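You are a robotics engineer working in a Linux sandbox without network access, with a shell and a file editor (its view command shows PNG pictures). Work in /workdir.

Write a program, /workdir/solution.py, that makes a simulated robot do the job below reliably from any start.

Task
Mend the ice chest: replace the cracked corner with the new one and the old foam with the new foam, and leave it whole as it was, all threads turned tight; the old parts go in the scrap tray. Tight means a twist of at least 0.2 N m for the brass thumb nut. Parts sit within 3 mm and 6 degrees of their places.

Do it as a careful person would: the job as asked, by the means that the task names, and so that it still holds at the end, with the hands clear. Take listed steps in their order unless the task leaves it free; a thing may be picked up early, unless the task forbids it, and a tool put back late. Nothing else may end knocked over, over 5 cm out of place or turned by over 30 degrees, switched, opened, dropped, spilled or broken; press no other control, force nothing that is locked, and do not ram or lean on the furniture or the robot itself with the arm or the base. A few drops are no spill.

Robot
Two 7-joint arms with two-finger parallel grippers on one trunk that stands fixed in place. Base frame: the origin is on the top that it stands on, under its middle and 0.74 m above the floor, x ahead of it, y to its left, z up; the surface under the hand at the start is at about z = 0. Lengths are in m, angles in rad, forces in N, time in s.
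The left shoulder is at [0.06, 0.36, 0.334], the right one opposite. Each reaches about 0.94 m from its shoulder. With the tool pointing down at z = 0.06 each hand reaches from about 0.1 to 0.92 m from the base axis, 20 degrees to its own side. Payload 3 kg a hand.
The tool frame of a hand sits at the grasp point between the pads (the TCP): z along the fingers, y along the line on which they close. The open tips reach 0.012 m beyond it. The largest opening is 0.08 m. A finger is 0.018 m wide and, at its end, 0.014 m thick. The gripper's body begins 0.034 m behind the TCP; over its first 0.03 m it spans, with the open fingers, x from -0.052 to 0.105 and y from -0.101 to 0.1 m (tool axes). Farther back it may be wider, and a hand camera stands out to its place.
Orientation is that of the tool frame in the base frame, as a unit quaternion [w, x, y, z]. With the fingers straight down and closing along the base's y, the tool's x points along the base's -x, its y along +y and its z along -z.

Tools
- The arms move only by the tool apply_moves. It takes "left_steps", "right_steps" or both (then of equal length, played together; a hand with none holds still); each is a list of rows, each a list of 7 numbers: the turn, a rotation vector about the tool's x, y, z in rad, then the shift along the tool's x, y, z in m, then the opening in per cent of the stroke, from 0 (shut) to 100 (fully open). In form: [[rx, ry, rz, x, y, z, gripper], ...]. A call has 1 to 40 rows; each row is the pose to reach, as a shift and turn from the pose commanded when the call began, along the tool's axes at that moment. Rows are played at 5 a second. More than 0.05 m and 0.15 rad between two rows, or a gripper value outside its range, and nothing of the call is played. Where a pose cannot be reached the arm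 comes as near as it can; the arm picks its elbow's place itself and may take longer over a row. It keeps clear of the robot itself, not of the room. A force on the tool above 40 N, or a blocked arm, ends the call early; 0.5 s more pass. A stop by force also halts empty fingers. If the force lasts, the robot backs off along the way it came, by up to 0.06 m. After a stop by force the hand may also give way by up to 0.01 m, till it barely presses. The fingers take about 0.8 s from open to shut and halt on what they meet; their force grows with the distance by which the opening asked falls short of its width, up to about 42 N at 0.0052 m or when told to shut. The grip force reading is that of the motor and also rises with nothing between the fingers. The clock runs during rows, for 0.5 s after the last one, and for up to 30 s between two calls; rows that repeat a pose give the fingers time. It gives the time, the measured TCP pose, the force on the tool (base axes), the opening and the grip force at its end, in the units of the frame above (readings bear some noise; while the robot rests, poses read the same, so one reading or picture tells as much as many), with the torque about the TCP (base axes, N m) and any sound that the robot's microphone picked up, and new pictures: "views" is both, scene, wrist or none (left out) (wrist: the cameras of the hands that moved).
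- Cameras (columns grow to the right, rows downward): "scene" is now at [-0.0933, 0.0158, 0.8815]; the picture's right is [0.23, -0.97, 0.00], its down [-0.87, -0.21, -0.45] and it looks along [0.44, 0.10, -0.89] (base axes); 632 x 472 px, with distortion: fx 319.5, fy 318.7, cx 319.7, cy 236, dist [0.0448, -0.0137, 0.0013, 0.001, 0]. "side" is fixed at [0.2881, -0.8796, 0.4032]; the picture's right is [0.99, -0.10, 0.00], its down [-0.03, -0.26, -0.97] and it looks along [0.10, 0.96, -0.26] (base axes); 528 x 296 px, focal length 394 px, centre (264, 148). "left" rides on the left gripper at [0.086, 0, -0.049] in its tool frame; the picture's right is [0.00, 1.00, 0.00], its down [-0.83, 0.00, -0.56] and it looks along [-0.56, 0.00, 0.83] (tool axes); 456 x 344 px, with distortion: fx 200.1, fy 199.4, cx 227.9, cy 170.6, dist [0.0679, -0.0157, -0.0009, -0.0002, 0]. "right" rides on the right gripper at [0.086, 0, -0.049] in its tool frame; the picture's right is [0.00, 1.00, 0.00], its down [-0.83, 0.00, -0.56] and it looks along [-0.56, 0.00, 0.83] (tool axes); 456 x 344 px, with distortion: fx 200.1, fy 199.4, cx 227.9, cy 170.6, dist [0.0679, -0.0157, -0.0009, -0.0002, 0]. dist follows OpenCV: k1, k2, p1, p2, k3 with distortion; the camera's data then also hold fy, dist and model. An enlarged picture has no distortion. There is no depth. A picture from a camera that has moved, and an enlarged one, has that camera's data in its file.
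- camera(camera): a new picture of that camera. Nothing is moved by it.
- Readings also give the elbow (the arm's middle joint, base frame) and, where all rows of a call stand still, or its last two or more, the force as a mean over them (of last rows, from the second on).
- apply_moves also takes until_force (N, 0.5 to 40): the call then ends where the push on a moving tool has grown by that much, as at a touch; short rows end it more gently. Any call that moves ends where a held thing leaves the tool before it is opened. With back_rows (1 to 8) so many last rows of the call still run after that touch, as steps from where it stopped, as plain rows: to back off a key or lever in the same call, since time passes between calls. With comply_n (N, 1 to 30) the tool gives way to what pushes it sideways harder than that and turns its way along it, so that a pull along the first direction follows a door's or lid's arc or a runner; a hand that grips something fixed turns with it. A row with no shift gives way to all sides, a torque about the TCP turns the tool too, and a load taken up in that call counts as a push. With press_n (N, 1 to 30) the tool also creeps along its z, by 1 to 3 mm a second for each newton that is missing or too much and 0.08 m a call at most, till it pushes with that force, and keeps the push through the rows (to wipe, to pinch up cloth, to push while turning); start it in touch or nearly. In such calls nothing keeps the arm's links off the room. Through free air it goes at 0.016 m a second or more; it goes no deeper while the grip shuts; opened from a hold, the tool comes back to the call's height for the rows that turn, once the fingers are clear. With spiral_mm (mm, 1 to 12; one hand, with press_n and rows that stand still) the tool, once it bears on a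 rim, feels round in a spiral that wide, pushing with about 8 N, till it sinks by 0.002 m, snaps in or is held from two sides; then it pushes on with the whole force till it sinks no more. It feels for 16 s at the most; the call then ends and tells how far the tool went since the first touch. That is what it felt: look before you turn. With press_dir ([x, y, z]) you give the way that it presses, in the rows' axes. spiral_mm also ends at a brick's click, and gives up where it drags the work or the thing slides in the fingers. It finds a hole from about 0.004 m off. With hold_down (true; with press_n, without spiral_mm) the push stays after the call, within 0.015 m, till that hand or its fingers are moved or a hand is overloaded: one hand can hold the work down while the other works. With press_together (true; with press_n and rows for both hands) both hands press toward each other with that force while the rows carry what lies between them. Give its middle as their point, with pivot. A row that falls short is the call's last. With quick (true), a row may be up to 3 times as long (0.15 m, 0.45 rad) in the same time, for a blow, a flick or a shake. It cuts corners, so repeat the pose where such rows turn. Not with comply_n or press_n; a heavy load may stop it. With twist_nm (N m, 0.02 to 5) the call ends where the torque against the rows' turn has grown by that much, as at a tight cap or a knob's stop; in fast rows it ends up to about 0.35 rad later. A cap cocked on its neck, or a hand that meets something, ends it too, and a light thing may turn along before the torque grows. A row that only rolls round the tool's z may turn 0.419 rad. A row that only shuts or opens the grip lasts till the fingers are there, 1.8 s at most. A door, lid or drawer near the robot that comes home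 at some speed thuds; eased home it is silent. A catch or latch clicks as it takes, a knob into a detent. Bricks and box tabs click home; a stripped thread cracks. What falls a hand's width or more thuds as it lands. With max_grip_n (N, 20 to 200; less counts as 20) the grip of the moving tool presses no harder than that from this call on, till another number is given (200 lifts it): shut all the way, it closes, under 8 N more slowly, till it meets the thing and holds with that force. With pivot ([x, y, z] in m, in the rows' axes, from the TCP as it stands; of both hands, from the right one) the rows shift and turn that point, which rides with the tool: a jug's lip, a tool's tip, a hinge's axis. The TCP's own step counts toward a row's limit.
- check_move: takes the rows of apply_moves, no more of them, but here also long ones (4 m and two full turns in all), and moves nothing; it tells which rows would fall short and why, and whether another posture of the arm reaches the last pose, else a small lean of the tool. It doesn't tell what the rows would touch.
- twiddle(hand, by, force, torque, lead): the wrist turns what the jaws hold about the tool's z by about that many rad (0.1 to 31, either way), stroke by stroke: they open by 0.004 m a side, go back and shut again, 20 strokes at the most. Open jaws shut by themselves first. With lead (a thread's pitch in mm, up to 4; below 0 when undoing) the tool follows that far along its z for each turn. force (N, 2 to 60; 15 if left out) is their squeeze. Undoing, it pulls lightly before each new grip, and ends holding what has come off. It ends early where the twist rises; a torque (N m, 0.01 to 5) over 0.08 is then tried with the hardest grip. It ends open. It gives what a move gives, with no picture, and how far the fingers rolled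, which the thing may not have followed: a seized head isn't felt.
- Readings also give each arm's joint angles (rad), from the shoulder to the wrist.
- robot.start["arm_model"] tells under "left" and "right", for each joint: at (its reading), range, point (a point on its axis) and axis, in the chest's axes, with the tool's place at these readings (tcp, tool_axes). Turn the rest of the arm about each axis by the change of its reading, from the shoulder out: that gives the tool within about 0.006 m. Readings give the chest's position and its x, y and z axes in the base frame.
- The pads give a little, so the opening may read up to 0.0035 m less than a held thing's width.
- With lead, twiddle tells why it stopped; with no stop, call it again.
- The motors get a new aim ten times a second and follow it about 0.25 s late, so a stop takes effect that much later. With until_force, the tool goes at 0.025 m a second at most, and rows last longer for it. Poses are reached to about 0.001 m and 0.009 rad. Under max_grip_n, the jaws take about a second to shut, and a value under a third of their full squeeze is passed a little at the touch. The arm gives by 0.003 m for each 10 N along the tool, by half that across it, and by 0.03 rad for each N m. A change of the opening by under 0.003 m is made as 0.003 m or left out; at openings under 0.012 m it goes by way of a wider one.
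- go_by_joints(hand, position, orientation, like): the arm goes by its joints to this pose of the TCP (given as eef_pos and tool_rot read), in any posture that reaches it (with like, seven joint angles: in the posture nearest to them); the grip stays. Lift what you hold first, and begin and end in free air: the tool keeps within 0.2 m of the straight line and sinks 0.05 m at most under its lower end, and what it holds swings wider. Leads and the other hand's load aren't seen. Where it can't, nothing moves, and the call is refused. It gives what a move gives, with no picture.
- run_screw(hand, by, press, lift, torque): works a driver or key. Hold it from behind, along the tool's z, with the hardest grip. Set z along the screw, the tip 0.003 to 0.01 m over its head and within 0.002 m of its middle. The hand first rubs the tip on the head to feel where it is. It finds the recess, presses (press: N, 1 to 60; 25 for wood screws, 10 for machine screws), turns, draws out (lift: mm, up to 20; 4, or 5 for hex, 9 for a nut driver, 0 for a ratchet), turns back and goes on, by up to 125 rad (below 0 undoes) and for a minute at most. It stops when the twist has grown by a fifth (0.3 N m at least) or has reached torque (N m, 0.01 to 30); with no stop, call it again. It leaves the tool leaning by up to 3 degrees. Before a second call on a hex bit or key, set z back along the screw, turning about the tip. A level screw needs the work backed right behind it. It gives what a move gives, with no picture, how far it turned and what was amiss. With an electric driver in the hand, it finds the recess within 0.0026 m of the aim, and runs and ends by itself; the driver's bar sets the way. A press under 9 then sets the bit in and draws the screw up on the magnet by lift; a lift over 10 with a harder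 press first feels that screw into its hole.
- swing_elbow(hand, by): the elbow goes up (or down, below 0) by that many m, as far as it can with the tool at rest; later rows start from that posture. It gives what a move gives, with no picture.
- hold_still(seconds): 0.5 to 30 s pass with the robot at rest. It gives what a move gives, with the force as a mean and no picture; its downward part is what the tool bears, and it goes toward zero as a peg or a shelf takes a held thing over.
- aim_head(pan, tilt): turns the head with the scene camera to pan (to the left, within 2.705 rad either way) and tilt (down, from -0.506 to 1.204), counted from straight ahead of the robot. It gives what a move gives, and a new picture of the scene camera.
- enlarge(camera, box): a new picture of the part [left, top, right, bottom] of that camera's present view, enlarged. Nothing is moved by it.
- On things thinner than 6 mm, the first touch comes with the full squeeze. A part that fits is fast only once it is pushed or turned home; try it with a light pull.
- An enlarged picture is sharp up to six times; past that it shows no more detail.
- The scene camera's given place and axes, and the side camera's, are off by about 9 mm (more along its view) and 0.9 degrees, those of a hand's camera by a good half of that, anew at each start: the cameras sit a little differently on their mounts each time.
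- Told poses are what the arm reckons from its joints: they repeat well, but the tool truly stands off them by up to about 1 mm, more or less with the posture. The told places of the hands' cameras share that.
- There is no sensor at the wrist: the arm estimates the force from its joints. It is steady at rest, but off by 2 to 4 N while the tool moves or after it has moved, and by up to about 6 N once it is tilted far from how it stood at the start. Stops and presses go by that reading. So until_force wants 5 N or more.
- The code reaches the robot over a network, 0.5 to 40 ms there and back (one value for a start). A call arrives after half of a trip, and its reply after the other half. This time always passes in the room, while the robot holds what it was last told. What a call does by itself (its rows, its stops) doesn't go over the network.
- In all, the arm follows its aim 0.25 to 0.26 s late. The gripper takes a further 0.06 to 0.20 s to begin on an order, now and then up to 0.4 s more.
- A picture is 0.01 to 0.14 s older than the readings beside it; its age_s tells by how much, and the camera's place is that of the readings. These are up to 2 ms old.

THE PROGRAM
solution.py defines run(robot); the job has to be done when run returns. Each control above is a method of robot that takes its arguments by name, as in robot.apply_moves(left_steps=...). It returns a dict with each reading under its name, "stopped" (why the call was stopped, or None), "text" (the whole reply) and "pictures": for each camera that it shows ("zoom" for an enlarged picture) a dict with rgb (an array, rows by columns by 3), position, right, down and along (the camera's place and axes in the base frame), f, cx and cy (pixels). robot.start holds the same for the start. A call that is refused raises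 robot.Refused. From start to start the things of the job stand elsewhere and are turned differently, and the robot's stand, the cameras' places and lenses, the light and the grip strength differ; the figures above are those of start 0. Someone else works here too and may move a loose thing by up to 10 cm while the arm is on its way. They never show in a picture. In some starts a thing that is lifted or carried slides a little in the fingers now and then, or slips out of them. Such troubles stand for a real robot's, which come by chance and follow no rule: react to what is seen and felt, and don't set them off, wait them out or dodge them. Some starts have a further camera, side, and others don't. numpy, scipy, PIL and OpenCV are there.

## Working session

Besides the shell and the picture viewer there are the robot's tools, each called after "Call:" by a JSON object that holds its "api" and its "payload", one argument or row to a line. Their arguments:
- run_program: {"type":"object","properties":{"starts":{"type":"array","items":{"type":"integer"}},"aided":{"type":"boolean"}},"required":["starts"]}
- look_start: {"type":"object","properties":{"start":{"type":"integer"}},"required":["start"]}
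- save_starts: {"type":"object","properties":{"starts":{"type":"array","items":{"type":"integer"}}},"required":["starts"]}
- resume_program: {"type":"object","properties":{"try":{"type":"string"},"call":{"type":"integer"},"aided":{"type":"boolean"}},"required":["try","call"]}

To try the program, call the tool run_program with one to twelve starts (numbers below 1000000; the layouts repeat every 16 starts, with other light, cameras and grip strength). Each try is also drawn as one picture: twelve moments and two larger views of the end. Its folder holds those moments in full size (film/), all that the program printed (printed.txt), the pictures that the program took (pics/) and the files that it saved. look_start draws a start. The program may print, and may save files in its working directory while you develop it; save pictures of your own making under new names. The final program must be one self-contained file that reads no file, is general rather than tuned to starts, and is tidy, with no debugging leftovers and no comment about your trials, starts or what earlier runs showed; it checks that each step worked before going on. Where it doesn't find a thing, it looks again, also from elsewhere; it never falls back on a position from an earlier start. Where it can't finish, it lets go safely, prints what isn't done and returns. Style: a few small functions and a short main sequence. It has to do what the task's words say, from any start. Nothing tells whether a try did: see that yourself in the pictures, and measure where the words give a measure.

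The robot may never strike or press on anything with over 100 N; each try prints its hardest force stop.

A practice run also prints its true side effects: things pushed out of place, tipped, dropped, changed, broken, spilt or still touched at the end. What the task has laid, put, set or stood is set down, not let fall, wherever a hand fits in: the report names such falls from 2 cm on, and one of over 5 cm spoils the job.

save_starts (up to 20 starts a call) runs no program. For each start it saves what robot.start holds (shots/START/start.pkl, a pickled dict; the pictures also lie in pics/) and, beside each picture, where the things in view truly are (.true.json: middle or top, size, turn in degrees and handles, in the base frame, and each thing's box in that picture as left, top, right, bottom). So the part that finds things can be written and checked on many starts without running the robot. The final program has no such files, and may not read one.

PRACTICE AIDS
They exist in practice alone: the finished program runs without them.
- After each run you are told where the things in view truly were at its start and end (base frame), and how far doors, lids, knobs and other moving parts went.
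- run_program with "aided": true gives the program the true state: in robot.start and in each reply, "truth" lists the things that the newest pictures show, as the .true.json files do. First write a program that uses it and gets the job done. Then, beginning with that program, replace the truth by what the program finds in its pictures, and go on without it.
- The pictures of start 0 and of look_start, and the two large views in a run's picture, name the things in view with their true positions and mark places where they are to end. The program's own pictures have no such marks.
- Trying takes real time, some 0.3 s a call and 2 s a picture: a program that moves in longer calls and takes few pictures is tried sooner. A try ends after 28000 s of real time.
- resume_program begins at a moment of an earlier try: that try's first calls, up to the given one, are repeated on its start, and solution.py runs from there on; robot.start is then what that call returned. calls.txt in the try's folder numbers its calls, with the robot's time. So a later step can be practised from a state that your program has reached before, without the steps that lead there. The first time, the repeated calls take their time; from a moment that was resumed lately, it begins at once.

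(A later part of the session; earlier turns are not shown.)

```bash
cd /workdir; wc -l src/*.py dev/*; cat src/a_geometry.py src/b_shapes.py
```

```text
   190 src/a_geometry.py
    54 src/b_shapes.py
   217 src/c_vision.py
   205 src/d_hand.py
   756 src/e_job.py
  1422 dev/core.py
   110 dev/debug.py
    14 dev/drops.py
     5 dev/ed.py
    22 dev/eps.py
    33 dev/explore8.py
    24 dev/heads.py
     3 dev/lg.sh
    87 dev/lib.py
     6 dev/mk.sh
    21 dev/ortho.py
    48 dev/pl.py
     5 dev/resume.sh
    23 dev/tools.py
    24 dev/vbench.py
    33 dev/x_drops.py
    26 dev/x_foam.py
    15 dev/x_stow.py
    15 dev/x_torque.py
  3358 total
"""Mend the ice chest: nuts and bar off, cracked corner and old foam to the scrap tray, new foam and
new corner in, bar and nuts back on and tight.

Every thing is found by matching its known shape to the edges in a picture. Lengths are in m, angles
in rad, and a pose is a 4 x 4 matrix in the base frame.
"""
import contextlib
import itertools

import cv2
import numpy as np
from scipy.optimize import least_squares
from scipy.spatial import ConvexHull
from scipy.spatial.transform import Rotation


class Trouble(Exception):
    """A step cannot be finished."""


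# ---------------------------------------------------------------- poses

def shift(x=0.0, y=0.0, z=0.0):
    pose = np.eye(4)
    pose[:3, 3] = x, y, z
    return pose


def turn(x=0.0, y=0.0, z=0.0):
    """The pose that turns by the rotation vector (x, y, z)."""
    pose = np.eye(4)
    pose[:3, :3] = Rotation.from_rotvec([x, y, z]).as_matrix()
    return pose


def turns(count):
    """So many poses, turned evenly round z."""
    return [turn(z=2 * np.pi * k / count) for k in range(count)]


def lying(*down):
    """The attitude in which that direction of a thing points down."""
    return turn(*Rotation.align_vectors([(0, 0, -1)], [down])[0].as_rotvec())


def directions(count):
    """So many unit vectors, spread evenly."""
    z, angle = np.linspace(-1, 1, 2 * count + 1)[1::2], 2.4 * np.arange(count)
    return np.column_stack([np.sqrt(1 - z * z) * np.cos(angle), np.sqrt(1 - z * z) * np.sin(angle), z])


def inv(pose):
    return np.linalg.inv(pose)


def carry(pose, points):
    return np.asarray(points) @ pose[:3, :3].T + pose[:3, 3]


def rotvec(pose):
    return Rotation.from_matrix(pose[:3, :3]).as_rotvec()


def heading(pose):
    """How far a nearly upright pose is turned about the vertical."""
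    return np.arctan2(pose[..., 1, 0] - pose[..., 0, 1], pose[..., 0, 0] + pose[..., 1, 1])


def near(a, b, distance, angle=np.pi):
    """Whether two poses differ by no more than this."""
    return np.linalg.norm(a[:3, 3] - b[:3, 3]) <= distance and np.linalg.norm(rotvec(inv(a) @ b)) <= angle


def lean(pose):
    """How far a pose's z stands off the vertical."""
    return np.arccos(np.clip(pose[..., 2, 2], -1, 1))


def nudged(pose, step, axes):
    """The pose shifted by step[:3] and turned about its origin by step[3:], both along the given axes."""
    place = pose[:3, 3]
    return shift(*(place + axes @ step[:3])) @ turn(*(axes @ step[3:6])) @ shift(*-place) @ pose


DOWN = turn(y=np.pi)  # the tool with its fingers straight down


# ---------------------------------------------------------------- shapes

def block(xs, ys, zs, radius=0.0, bevel=(0.0, 0.0)):
    """Corners of a box with rounded upright edges (one radius or four) and bevels at bottom and top."""
    points = []
    levels = [(zs[0], bevel[0]), (zs[0] + bevel[0], 0), (zs[1] - bevel[1], 0), (zs[1], bevel[1])]
    for k, r in enumerate(np.broadcast_to(radius, 4)):
        side = np.array([(1, 1), (-1, 1), (-1, -1), (1, -1)][k])
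        corner = np.array([xs[int(side[0] > 0)], ys[int(side[1] > 0)]])
        for (z, inset), angle in itertools.product(levels, np.linspace(k, k + 1, 6) * np.pi / 2):
            arc = max(r - inset, 0) * np.array([np.cos(angle), np.sin(angle)])
            points.append([*(corner - side * max(r, inset) + arc), z])
    return np.array(points)


def disc(radius, zs, bevel=(0.0, 0.0)):
    return block((-radius, radius), (-radius, radius), zs, radius, bevel)


def cut(points, low=(-1, -1, -1), high=(1, 1, 1)):
    return np.clip(points, low, high)


def hole(x, z, radius, facing):
    """Edge samples round the mouth of a hole in a face that looks up (1) or down (-1)."""
    angles = np.arange(16) * np.pi / 8
    return [[x + radius * c, radius * s, z, -s, c, 0, 0, 0, facing, 0, 0, facing, radius * np.pi / 8, 1]
            for c, s in zip(np.cos(angles), np.sin(angles))]


def hull_edges(hull, spacing):
    """Samples along the edges of a hull: point, direction, both face normals, length, sharpness."""
    samples = []
    for face, corners in enumerate(hull.simplices):
        for k, other in enumerate(hull.neighbors[face]):
            one, two = hull.equations[face, :3], hull.equations[other, :3]
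            if other > face and one @ two < 0.999:
                a, b = hull.points[np.delete(corners, k)]
                length = np.linalg.norm(b - a)
                count = int(np.ceil(length / spacing))
                samples += [[*(a + (b - a) * (i + 0.5) / count), *((b - a) / length), *one, *two,
                             length / count, one @ two < 0.5] for i in range(count)]
    return samples


class Shape:
    """A solid made of convex pieces, with samples along the edges that a camera may see."""

    def __init__(self, pieces, holes=(), spacing=0.002):
        self.pieces, self.holes = list(pieces), list(holes)
        hulls = [ConvexHull(np.unique(piece.round(7), axis=0)) for piece in pieces]
        self.planes = [np.unique(hull.equations.round(6), axis=0) for hull in hulls]
        self.corners = np.vstack([hull.points[hull.vertices] for hull in hulls])
        self.middle, self.size = (self.corners.min(0) + self.corners.max(0)) / 2, np.ptp(self.corners, axis=0)
        self.heart = (self.pieces[0].min(0) + self.pieces[0].max(0)) / 2  # the middle of its main piece
        edges = np.array([sample for hull in hulls for sample in hull_edges(hull, spacing)])
        point, one, two = edges[:, :3], 4e-4 * edges[:, 6:9], 4e-4 * edges[:, 9:12]
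        seam = (self.gap(point + one + two) > 0) & (
            (self.gap(point + one - two) < 0) | (self.gap(point - one + two) < 0))
        self.edges = np.vstack([edges[~seam], np.reshape(holes, (-1, 14))])

    def gap(self, points):
        """Roughly how far the points lie outside the solid; negative inside."""
        return np.min([(points @ p[:, :3].T + p[:, 3]).max(1) for p in self.planes], axis=0)

    def meets(self, other, pose, margin):
        """Whether another solid, which has that pose in this one's frame, comes within the margin of it."""
        own = carry(inv(pose), self.edges[:, :3])
        if (abs(other.middle.clip(own.min(0), own.max(0)) - other.middle) > other.size / 2 + margin).any():
            return False
        return min(other.gap(own).min(), self.gap(carry(pose, other.corners)).min()) < margin

    def resting(self, attitude):
        """The pose in which the solid lies in that attitude on the level plane, with its middle over the origin."""
        x, y, _ = carry(attitude, self.middle)
        return shift(-x, -y, -carry(attitude, self.corners)[:, 2].min()) @ attitude

    def hides(self, points, eye):
        """Which of the points this solid hides from the eye."""
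        hidden = np.zeros(len(points), bool)
        for p in self.planes:
            outside, rate = points @ p[:, :3].T + p[:, 3] + 2e-4, (eye - points) @ p[:, :3].T
            crossing = -outside / np.where(rate == 0, 1e-12, rate)
            enters, leaves = np.where(rate < 0, crossing, 0).max(1), np.where(rate >= 0, crossing, 1).min(1)
            hidden |= np.maximum(enters, 0) < np.minimum(leaves, 1)
        return hidden

    def outline(self, pose, view):
        """Points, directions and lengths of the silhouette and the sharp edges that the view shows."""
        eye = carry(inv(pose), view.eye)
        sight = eye - self.edges[:, :3]
        one, two = ((self.edges[:, k:k + 3] * sight).sum(1) > 0 for k in (6, 9))
        edges = self.edges[(one != two) | (one & two & (self.edges[:, 13] > 0))]
        edges = edges[~self.hides(edges[:, :3], eye)]
        edges = edges[view.shows(carry(pose, edges[:, :3]))]
        return edges[:, :3], edges[:, 3:6], edges[:, 12]


def joined(placed):
    """One shape from (shape, pose) pairs."""
    return Shape([carry(pose, piece) for shape, pose in placed for piece in shape.pieces], spacing=0.003)


def corner_wall(zs):
    """The pieces of the rounded L-shaped wall that the pocket and the corner's skirt both have."""
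    rims = [[(-0.0205, -0.0105 - r)] + [(0.0105 + r * np.sin(a), -0.0105 - r * np.cos(a))
                                        for a in np.linspace(0, np.pi / 2, 4)] + [(0.0105 + r, 0.0205)]
            for r in (0.010, 0.014)]
    return [np.array([(*xy, z) for rim in rims for xy in rim[k:k + 2] for z in zs]) for k in range(5)]


# The chest's frame lies on the bench under its middle, with the broken corner at +x, -y.
DECK = 0.152  # height of the upturned bottom of the chest
STUDS = [shift(0.0439, -0.0611, DECK), shift(0.1061, 0.0011, DECK)]
NUT_SEATS = [stud @ shift(z=0.012) for stud in STUDS]
THREAD = 0.006  # how far above its seat a nut leaves the thread
BAR_SEAT = shift(0.075, -0.03, DECK + 0.003) @ turn(z=np.pi / 4)
CORNER_SEAT = shift(0.1105, -0.0655, DECK)
FOAM_SEAT = shift(0.1105, -0.0655, 0.116)

BAND = block((-0.135, 0.135), (-0.09, 0.09), (0.106, DECK), 0.014, (0, 0.0015))
FOOT = block((-0.024, 0.024), (-0.024, 0.024), (DECK, 0.178), 0.013, (0, 0.002))
CHEST = Shape([cut(BAND, high=(1, 1, 0.116)), cut(BAND, (-1, -1, 0.116), (0.09, 1, 1)),
               cut(BAND, (0.09, -0.045, 0.116))]
              + [carry(FOAM_SEAT, piece) for piece in corner_wall((0, 0.01))]
              + [FOOT + (0.1095 * x, 0.064 * y, 0) for x, y in ((1, 1), (-1, 1), (-1, -1))]
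              + [carry(stud, piece) for stud in STUDS
                 for piece in (disc(0.008, (0, 0.003)), disc(0.003, (0.003, 0.021), (0, 0.0013)))])
NUT = Shape([disc(0.012, (0, 0.012))], hole(0, 0.012, 0.004, 1) + hole(0, 0, 0.004, -1))
BAR = Shape([block((-0.055, 0.055), (-0.0078, 0.0078), (0, 0.009))],
            sum((hole(x, z, 0.004, up) for x in (-0.044, 0.044) for z, up in ((0, -1), (0.009, 1))), []))
FOAM = Shape([block((-0.02, 0.02), (-0.02, 0.02), (0, 0.056), 0.009, (0.003, 0.003))])
TONGUE = [(x, y, z) for x, half in ((0.02, 0.016), (0.0615, 0.0125)) for y in (-half, half) for z in (0, 0.003)]
CORNER = Shape([block((-0.0245, 0.0245), (-0.0245, 0.0245), (0, 0.025), (0, 0, 0, 0.014), (0, 0.001)),
                carry(turn(z=0.75 * np.pi), TONGUE)] + corner_wall((-0.026, 0)))
TRAY = Shape([block((-0.097, 0.097), (-0.0595, 0.0595), (0, 0.004), 0.007)]
             + [carry(half, wall) for half in turns(2) for wall in (
                 block((0.097, 0.1), (-0.056, 0.056), (0, 0.03)), block((-0.094, 0.094), (0.0595, 0.0625), (0, 0.03)))])
POST = block((-0.018, 0.018), (-0.018, 0.018), (0.004, 0.058), 0.008, (0, 0.002))
STAND = Shape([block((-0.097, 0.097), (-0.032, 0.032), (0, 0.004)), POST + (0.059, 0, 0), POST - (0.045, 0, 0)])
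BENCH = Shape([block((-1, 1), (-1, 1), (-0.5, 0))], spacing=1)
BODY = Shape([block((-0.137, 0.137), (-0.092, 0.092), (0, 0.106), 0.014),  # of the chest, with handles and latch
              block((-0.15, 0.15), (-0.044, 0.044), (0.055, 0.09)), block((-0.018, 0.018), (-0.1, 0), (0.015, 0.055))],
             spacing=0.01)
ARM_FOOT = Shape([disc(0.08, (0, 0.3))], spacing=0.05)
TRUNK = Shape([disc(0.04, (0, 0.3))], spacing=0.05)
# The leaflet leans back behind the tray; its frame lies under the tray's middle, along the base's axes.
LEAFLET = Shape([np.array([(x, y, z) for x, z in ((0.075, 0), (0.27, 0), (0.27, 0.27)) for y in (-0.27, 0.27)])],
                spacing=0.1)
FINGER = Shape([block((-0.009, 0.009), (0, 0.014), (-0.01, 0.012)),
                np.vstack([block((-0.009, 0.009), (0.002, 0.015), (-0.01, -0.009)),
                           block((-0.011, 0.011), (0.012, 0.028), (-0.036, -0.026))])], spacing=0.004)
PALM = Shape([block((-0.053, 0.036), (-0.105, 0.105), (-0.16, -0.031)),
              block((0.036, 0.109), (-0.02, 0.02), (-0.1, -0.029))], spacing=0.015)
WRIST = Shape([block((-0.06, 0.16), (-0.09, 0.09), (-0.3, -0.15), 0.05)], spacing=0.03)  # x toward the shoulder
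```

```bash
cd /workdir; cat src/c_vision.py
```

```text
# ---------------------------------------------------------------- seeing

# How far off a pose may be, along and about x, y and z: that of a thing on a known level, of the same through
# a camera that is off, of one that may be leaning on something, and (in the tool's axes) of one between the pads.
FLAT = (0.01, 0.01, 0, 0, 0, 0.1)
SEEMING = (0.015, 0.015, 0.015, 0.015, 0.015, 0.1)
ASKEW = (0.01, 0.01, 0.01, 0.25, 0.25, 0.15)
IN_HAND = (0.004, 0.0005, 0.004, 0.01, 0.15, 0.01)


class View:
    """An enlarged picture, the pose of its camera, and the (shape, pose) pairs that block its sight."""

    def __init__(self, picture, correction=np.eye(4), blockers=()):
        self.rgb, self.f = picture['rgb'], picture['f']
        self.centre = np.array([picture['cx'], picture['cy']])
        self.told, self.blockers = camera_pose(picture), list(blockers)
        self.pose = self.told @ correction
        self.shade = np.log(cv2.GaussianBlur(self.rgb.astype(np.float32), (0, 0), 0.8) + 25)

    @property
    def eye(self):
        return self.pose[:3, 3]

    def pixels(self, points, pose=None):
        local = carry(inv(self.pose if pose is None else pose), points)
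        return self.centre + self.f * local[..., :2] / np.maximum(local[..., 2:], 1e-3)

    def grain(self, points):
        """The size of a pixel at the points."""
        return carry(inv(self.pose), points)[..., 2] / self.f

    def shows(self, points):
        pixels = self.pixels(points)
        seen = ((pixels > 3) & (pixels < np.array(self.rgb.shape[1::-1]) - 4)).all(1)
        for shape, pose in self.blockers:
            seen &= ~shape.hides(carry(inv(pose), points), carry(inv(pose), self.eye))
        return seen

    def flatten(self, points, height):
        """Where the lines of sight through the points meet the level plane at that height."""
        return self.eye + (points - self.eye) * (height - self.eye[2]) / (points[..., 2:] - self.eye[2])

    def levelled(self, pose, point):
        """The pose, set upright on the bench so that this point of its frame stays where it is seen."""
        return shift(*self.flatten(carry(pose, point), point[2])) @ turn(z=heading(pose)) @ shift(*-point)

    def raised(self, pose, point, level):
        """The pose, brought along the line of sight till this point of its frame is no lower than the level."""
        point = carry(pose, point)
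        return shift(*(self.flatten(point, max(level, point[2])) - point)) @ pose

    def plan(self, image, middle, half, cell):
        """The image as a map of the level plane through middle; rows run along y, columns along x."""
        x, y = np.meshgrid(*[np.arange(-half, half + 1) * cell] * 2)
        blur = max(0.3, 0.5 * cell / self.grain(middle))
        return sample(cv2.GaussianBlur(image, (0, 0), blur), self.pixels(middle + np.dstack([x, y, 0 * x])))


def camera_pose(picture):
    pose = shift(*picture['position'])
    pose[:3, :3] = Rotation.from_matrix(np.transpose([picture[k] for k in ('right', 'down', 'along')])).as_matrix()
    return pose


def sample(image, pixels):
    return cv2.remap(image, pixels.astype(np.float32), None, cv2.INTER_LINEAR, borderMode=cv2.BORDER_REPLICATE)


def edge_matches(shape, pose, view, reach):
    """For each visible edge sample: its point, its normal in the picture, the pixel of the likeliest
    edge within reach, how clear that edge is (0 to 1), and the sample's length."""
    points, directions, lengths = shape.outline(pose, view)
    if len(points) < 8:
        return np.zeros((1, 3)), np.zeros((1, 2)), np.zeros((1, 2)), np.zeros(1), np.ones(1)
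    placed = carry(pose, points)
    pixels = view.pixels(placed)
    along = view.pixels(carry(pose, points + 1e-4 * directions)) - pixels
    along /= np.linalg.norm(along, axis=1, keepdims=True) + 1e-9
    normals = along[:, ::-1] * (1, -1)
    span = np.clip(reach / view.grain(placed), 2, 40)
    steps = np.arange(-np.ceil(span.max()) - 2, np.ceil(span.max()) + 2.1, 0.5)
    lines = pixels[:, None] + steps[:, None] * normals[:, None]
    profile = np.mean([sample(view.shade, lines + k * along[:, None]) for k in (-2, 0, 2)], axis=0)
    steps, slope = steps[2:-2], np.linalg.norm(profile[:, 4:] - profile[:, :-4], axis=2)
    peak = (slope >= np.roll(slope, 1, 1)) & (slope >= np.roll(slope, -1, 1)) & (abs(steps) <= span[:, None])
    merit = peak * np.sqrt(slope) * np.exp(-(steps / span[:, None]) ** 2)
    rows, best = np.arange(len(points)), merit.argmax(1).clip(1, len(steps) - 2)
    before, top, after = (slope[rows, best + k] for k in (-1, 0, 1))
    offset = steps[best] + 0.25 * np.clip((after - before) / (2 * top - before - after + 1e-9), -1, 1)
    clarity = np.clip((top - 0.02) / 0.06, 0, 1) * (merit.max(1) > 0)
    return points, normals, pixels + offset[:, None] * normals, clarity, lengths


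def support(shape, pose, view):
    """The share and the length of the shape's visible outline that lies on an edge in the picture. The length
    counts only so far as the edges run in more than one direction."""
    tolerance = max(0.0008, 1.5 * view.grain(pose[:3, 3]))
    points, normals, found, clarity, lengths = edge_matches(shape, pose, view, 2 * tolerance)
    placed = carry(pose, points)
    miss = np.linalg.norm(view.pixels(placed) - found, axis=1) * view.grain(placed)
    borne = lengths * clarity * np.exp(-(miss / tolerance) ** 2)
    across = max(np.linalg.eigvalsh(normals.T * borne @ normals)[0], 0)
    return borne.sum() / lengths.sum(), min(borne.sum(), 4.5 * across)


def fit(shape, pose, views, slack, reach=0.004, axes=np.eye(3), mount=np.zeros(6)):
    """Moves the pose till the shape's edges lie on those of the views. slack tells how far it may be off,
    along and about the axes, and mount the same for the camera, whose pose is corrected in the views."""
    spread = np.concatenate([slack, mount])
    free, first, x = spread > 0, [view.pose for view in views], np.zeros(np.count_nonzero(spread))

    def poses(values):
        step = np.zeros(12)
        step[free] = values * spread[free]
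        return nudged(pose, step[:6], axes), [start @ shift(*step[6:9]) @ turn(*step[9:]) for start in first]

    def misses(values):
        moved, cameras = poses(values)
        return np.concatenate([((view.pixels(carry(moved, points), camera) - found) * normals).sum(1) * scale
                               for view, camera, (points, normals, found, scale) in zip(views, cameras, matches)]
                              + [values])

    def loss(squares):
        tame = 1 / (1 + squares)
        terms = weights * np.array([np.log1p(squares), tame, -tame ** 2])
        terms[:, -len(x):] = squares[-len(x):], np.ones(len(x)), np.zeros(len(x))
        return terms

    for span in np.geomspace(reach, 0.001, 5):
        moved, matches, weights = poses(x)[0], [], []
        for view in views:
            points, normals, found, clarity, lengths = edge_matches(shape, moved, view, span)
            grain = view.grain(carry(moved, points))
            matches.append((points, normals, found, grain / np.maximum(span / 3, 0.7 * grain)))
            weights.append(clarity * lengths / 0.004)
        weights = np.concatenate(weights + [np.ones(len(x))])
        x = least_squares(misses, x, loss=loss, max_nfev=12).x
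        for view, camera in zip(views, poses(x)[1]):
            view.pose = camera
    return poses(x)[0]


def likeness(shade, colours):
    """How like one of the colours each pixel is, from 0 to 1; hue counts for more than brightness."""
    miss = shade[..., None, :] - np.log(np.array(colours, np.float32).reshape(-1, 3) + 25)
    brighter = miss.mean(-1)
    return np.exp(-((miss - brighter[..., None]) ** 2).sum(-1) / 0.14 ** 2 - (brighter / 0.6) ** 2).max(-1)


def credit(shape, pose, view, colour):
    """From 0 to 1, how surely the view shows the shape there: by its edges, if enough of them are in sight
    and the colour just inside them is right."""
    share, length = support(shape, pose, view)
    if length == 0:
        return 0.0
    points = carry(pose, 0.85 * shape.outline(pose, view)[0] + 0.15 * shape.middle)
    tint = likeness(sample(view.shade, view.pixels(points)[None]), colour).mean()
    return share * min(1, tint / 0.12) * min(1, length / shape.size.sum())


def likeliest(matches, least=0.0):
    """The best of the (credit, pose) pairs, of which no more are drawn once one is plain; no pose if none has
    the least credit."""
    best = least, None
    for match in matches:
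        best = max(best, match, key=lambda pair: pair[0])
        if best[0] > 0.84:
            break
    return best


def blobs(view, colour, width):
    """Points on the lines of sight to patches of that colour and width (in pixels), the clearest first."""
    scale = min(1, 16 / width)
    like = cv2.resize(likeness(view.shade, colour), None, fx=scale, fy=scale, interpolation=cv2.INTER_AREA)
    merit = cv2.GaussianBlur(like, (0, 0), width * scale / 4) - cv2.GaussianBlur(like, (0, 0), width * scale * 0.8)
    rows, columns = np.nonzero((merit == cv2.dilate(merit, np.ones((15, 15)))) & (merit > 0.06))
    rays = ((np.column_stack([columns, rows]) + 0.5) / scale - view.centre) / view.f
    return carry(view.pose, np.column_stack([rays, np.ones(len(rays))]))[np.argsort(-merit[rows, columns])]


def edge_map(view, middle, half, cell):
    """A map of the edges round middle, as the cosine and sine of twice their direction."""
    image = view.plan(view.shade, middle, half, cell)
    dx, dy = (cv2.Sobel(image, cv2.CV_32F, *order, scale=0.25) for order in ((1, 0), (0, 1)))
    power = (dx * dx + dy * dy).sum(2, keepdims=True) + 0.1 ** 2
    return cv2.GaussianBlur(np.dstack([(dy * dy - dx * dx).sum(2), -2 * (dx * dy).sum(2)]) / power, (0, 0), 1)


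def search(shape, rests, view, place, radius, coarse=False):
    """Likely poses, the best first, for the shape within radius of place and lying in one of the poses rests,
    or only roughly so if the search is coarse."""
    size, (cells, tried, slack) = shape.size.max(), (35, 24, ASKEW) if coarse else (70, 6, FLAT)
    cell, guesses = max(size / cells, radius / 80), []
    wide, far = int(1.1 * size / cell), int(radius / cell) + 1
    height = np.mean([np.quantile(carry(rest, shape.corners)[:, 2], 0.7) for rest in rests])
    middle = np.array([place[0], place[1], height])
    edges = edge_map(view, middle, wide + far, cell)
    for rest in rests:
        pose = shift(place[0], place[1]) @ rest
        points, directions, lengths = shape.outline(pose, view)
        if len(points) < 8:
            continue
        flat = view.flatten(carry(pose, points), height)
        along = view.flatten(carry(pose, points + 1e-4 * directions), height) - flat
        angle = 2 * np.arctan2(along[:, 1], along[:, 0])
        column, row = np.clip(np.rint((flat - middle)[:, :2] / cell), -wide, wide).astype(int).T + wide
        pattern = np.zeros((2 * wide + 1, 2 * wide + 1, 2), np.float32)
        np.add.at(pattern, (row, column), lengths[:, None] * np.column_stack([np.cos(angle), np.sin(angle)]))
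        _, score, _, spot = cv2.minMaxLoc(cv2.matchTemplate(edges, pattern, cv2.TM_CCORR))
        guesses.append((score / np.sqrt(lengths.sum()), shift(*(np.array(spot) - far) * cell) @ pose))
    guesses.sort(key=lambda guess: -guess[0])
    poses = [fit(shape, guess, [view], slack, 3 * cell) for _, guess in guesses[:tried]]
    return sorted(poses, key=lambda pose: -np.prod(support(shape, pose, view)))
```

```bash
cd /workdir; cat src/d_hand.py
```

```text
# ---------------------------------------------------------------- the robot

TRAVEL = 0.25  # height of the TCP at which the hand passes over everything
TOUCH = 12  # force that ends a move toward something, in N


def around(place, half):
    """The corners of a cube round a place."""
    return np.asarray(place) + half * np.array(list(itertools.product((-1, 1), repeat=3)))


def enlarged(robot, camera, lens, pose, points):
    """A picture from the camera at that pose, enlarged to the box round the points."""
    local = carry(inv(pose), points)
    rays = local[:, :2] / np.maximum(local[:, 2:], 0.02)
    bulge = 1 + lens.get('dist', [0])[0] * np.minimum((rays ** 2).sum(1, keepdims=True), 1.5)
    pixels = (lens['cx'], lens['cy']) + lens['f'] * rays * bulge
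    size = np.array(lens['rgb'].shape[1::-1])
    low = np.clip(pixels.min(0), 0, size - 40)
    box = [int(edge) for edge in (*low, *np.clip(pixels.max(0), low + 40, size))]
    return robot.enlarge(camera=camera, box=box)['pictures']['zoom']


def high(pose):
    """The pose, raised to the height for travelling."""
    return shift(z=max(TRAVEL - pose[2, 3], 0)) @ pose


def standoff(pose):
    """The pose from which the hand looks at what it will grip, or has gripped, at that pose."""
    return shift(z=0.04) @ pose @ shift(z=-0.03)


class Head:
    """The scene camera, aimed at the bench."""

    def __init__(self, robot):
        self.robot, self.correction = robot, np.eye(4)
        self.lens = robot.aim_head(pan=0.05, tilt=1.17)['pictures']['scene']

    def look(self, points, blockers):
        picture = enlarged(self.robot, 'scene', self.lens, camera_pose(self.lens) @ self.correction, points)
        return View(picture, self.correction, blockers)


class Hand:
    """One arm with its gripper and its camera."""

    def __init__(self, robot, side):
        self.robot, self.side, self.sign = robot, side, 1 if side == 'left' else -1
        self.read(robot.start)
        self.shoulder = np.array(robot.start['arm_model'][side]['point'][0][:2])
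        self.opening = min(self.width, 0.08)
        self.lens = robot.start['pictures'][side]
        self.mount = inv(self.pose) @ camera_pose(self.lens)
        self.correction, self.calibrated = np.eye(4), False
        self.load = []  # the shape of what it holds, with its pose in the tool frame
        self.spurned = []  # tool poses that it has failed to get to, or to grip at

    def read(self, reply):
        """Takes in the readings of a reply, and gives the reason for its stop, if any."""
        w, x, y, z = reply[self.side + '_tool_rot']
        self.pose = shift(*reply[self.side + '_eef_pos']) @ turn(*Rotation.from_quat([x, y, z, w]).as_rotvec())
        self.width = reply[self.side + '_grip_width']
        self.roll = self.sign * (reply[self.side + '_joint angles'][6] + np.pi / 4)
        return reply.get('stopped') or ''

    def polar(self, pose):
        """A tool pose as distance and bearing from the shoulder, height, and the wrist's roll off its middle."""
        x, y = (pose[..., :2, 3] - self.shoulder).T
        roll, least = heading(pose @ DOWN) - np.arctan2(y, x) + self.sign * np.pi / 4, self.roll / 7 - np.pi
        return np.array([np.hypot(x, y), np.arctan2(y, x), pose[..., 2, 3], (roll - least) % (2 * np.pi) + least])

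    def upright(self, reach, bearing, height, roll):
        """The tool pose, fingers down, that has these polar values."""
        x, y = self.shoulder + reach * np.array([np.cos(bearing), np.sin(bearing)])
        return shift(x, y, height) @ turn(z=bearing + roll - self.sign * np.pi / 4) @ DOWN

    def over(self, place, height, roll):
        """The upright tool pose over a place, or as near to it as the arm comes with ease."""
        reach, bearing, _, _ = self.polar(shift(*place) @ DOWN)
        return self.upright(np.clip(reach, 0.34, 0.72), bearing, height, roll)

    def strain(self, poses):
        """How awkward the tool poses are for this arm; infinite where one is plainly out of reach."""
        tilt, roll, wrist = lean(poses @ DOWN), self.polar(poses)[3], self.polar(poses @ shift(z=-0.21))[0]
        lowest = (poses[..., 2, :3] @ PALM.corners.T).min(-1) + poses[..., 2, 3]
        reached = (tilt < 1.1) & (abs(roll) < 2.7) & (wrist > 0.27) & (wrist < 0.8) & (lowest > 0)
        return np.where(reached, 2 * tilt + 2 * np.maximum(tilt - 0.5, 0) + (roll / 2.6) ** 4, np.inf)

    def path(self, goals, step, angle):
        """Poses from the present one through the goals, round the shoulder and within the wrist's range."""
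        poses = [self.pose]
        for goal in goals:
            a, b = self.polar(poses[-1]), self.polar(goal)
            lean_a, lean_b = (rotvec(inv(self.upright(*p)) @ pose) for p, pose in ((a, poses[-1]), (b, goal)))
            span = np.linalg.norm((b - a)[:3] * (1, max(a[0], b[0]), 1))
            swing = abs(b[1] + b[3] - a[1] - a[3]) + np.linalg.norm(lean_b - lean_a)
            count = int(max(span / step, swing / angle)) + 1
            poses += [self.upright(*(a + (b - a) * s)) @ turn(*(lean_a + (lean_b - lean_a) * s))
                      for s in np.arange(1, count + 1) / count]
        return poses[1:]

    def rows(self, poses):
        """The poses as rows from the present one, with turns that run on past half a circle."""
        rows = [[0.0] * 7]
        for pose in poses:
            step = inv(self.pose) @ pose
            short = rotvec(step)
            long = short * (1 - 2 * np.pi / max(np.linalg.norm(short), 1e-6))
            swing = min(short, long, key=lambda vector: np.linalg.norm(vector - rows[-1][:3]))
            rows.append([*swing.tolist(), *step[:3, 3].tolist(), self.opening / 0.0008])
        return {self.side + '_steps': rows[1:]}

    def reaches(self, *goals):
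        try:
            return 'fall short' not in self.robot.check_move(**self.rows(self.path(goals, 0.2, 0.6)))['text']
        except self.robot.Refused:
            return False

    def go(self, *goals, step=0.04, **limits):
        """Moves through the goals, and tells whether it got to the last one without a stop."""
        poses = self.path(goals, step, 0.11) + [goals[-1]]
        for batch in (poses[first:first + 20] for first in range(0, len(poses), 20)):
            stop = self.read(self.robot.apply_moves(**self.rows(batch), **limits))
            if stop or not near(self.pose, batch[-1], 0.006, 0.035):
                return False
        return True

    def travel(self, goal):
        """Goes up, across and down to the goal, or straight to one that is near by."""
        if near(self.pose, goal, 0.06, 0.2):
            return self.go(goal)
        return self.go(high(self.pose), high(goal), goal)

    def swing(self, bearing):
        """Takes the arm high and round its shoulder to that bearing, with the elbow upright."""
        self.go(high(self.pose))
        now = self.polar(self.pose)[1]
        for angle in np.linspace(now, bearing, int(abs(bearing - now) / 1.2) + 2):
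            pose = self.upright(0.52 if abs(angle) > 2 else 0.4, angle, 0.45, 0)
            with contextlib.suppress(self.robot.Refused):
                self.read(self.robot.go_by_joints(
                    hand=self.side, position=pose[:3, 3].tolist(),
                    orientation=np.roll(Rotation.from_matrix(pose[:3, :3]).as_quat(), 1).tolist(),
                    like=[float(-self.sign * angle), -0.3, 0, 2.2, 0, 1.2, -0.8]))

    def go_home(self):
        """Takes the arm to the posture from which it gets everywhere best, and tells whether it was elsewhere."""
        away = not near(self.pose, self.upright(0.4, -0.8 * self.sign, 0.45, 0), 0.02, 0.2)
        if away:
            self.swing(-0.8 * self.sign)
        return away

    @property
    def stowed(self):
        return abs(self.polar(self.pose)[1]) > 2.2

    @property
    def holding(self):
        return self.opening == 0 and self.width > 0.0015

    def jaws(self, opening, force=200):
        self.opening = opening
        self.read(self.robot.apply_moves(**self.rows([self.pose] * 3), max_grip_n=force))

    def twiddle(self, **how):
        """Turns a nut and gives the reason for the stop, if any. Unless the nut has come off, the hand ends open
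        and rolled as it began."""
        start, stop = self.pose, self.read(self.robot.twiddle(hand=self.side, force=40, **how))
        self.opening = 0 if 'come off' in stop else max(self.width, 0.036)
        if self.opening:
            self.go(shift(*(self.pose - start)[:3, 3]) @ start)
        return stop

    def let_go(self, opening):
        """Opens the fingers and draws back to where the camera sees what they held."""
        self.jaws(min(max(opening, self.width + 0.008), 0.08))
        self.load = []
        self.go(self.pose @ shift(z=-0.03), standoff(self.pose))

    def fingers(self, opening):
        return [(FINGER, half @ shift(y=opening / 2)) for half in turns(2)] + self.load

    def clears(self, pose, opening, solids, margin=0.0):
        """Whether the hand at that pose, with its load, keeps that far from the (shape, pose) pairs."""
        x, y, _ = carry(inv(pose), [*self.shoulder, pose[2, 3]])
        limbs = self.fingers(opening) + [(PALM, np.eye(4)), (WRIST, turn(z=np.arctan2(y, x)))]
        return not any(limb.meets(shape, inv(pose @ offset) @ where, margin)
                       for shape, where in solids for limb, offset in limbs)

    def in_the_way(self, pose):
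        """What hides things from its camera, of the hand at that pose."""
        return [(shape, pose @ offset) for shape, offset in self.fingers(self.width)]

    def would_see(self, pose, points, blockers):
        """The share of the points that its camera would show, with the hand at that pose."""
        view = View(self.lens, blockers=blockers + self.in_the_way(pose))
        view.pose = pose @ self.mount
        return view.shows(points).mean()

    def look(self, points, blockers):
        picture = enlarged(self.robot, self.side, self.lens, self.pose @ self.mount, points)
        self.pose = camera_pose(picture) @ inv(self.mount)
        return View(picture, self.correction, blockers + self.in_the_way(self.pose))
```

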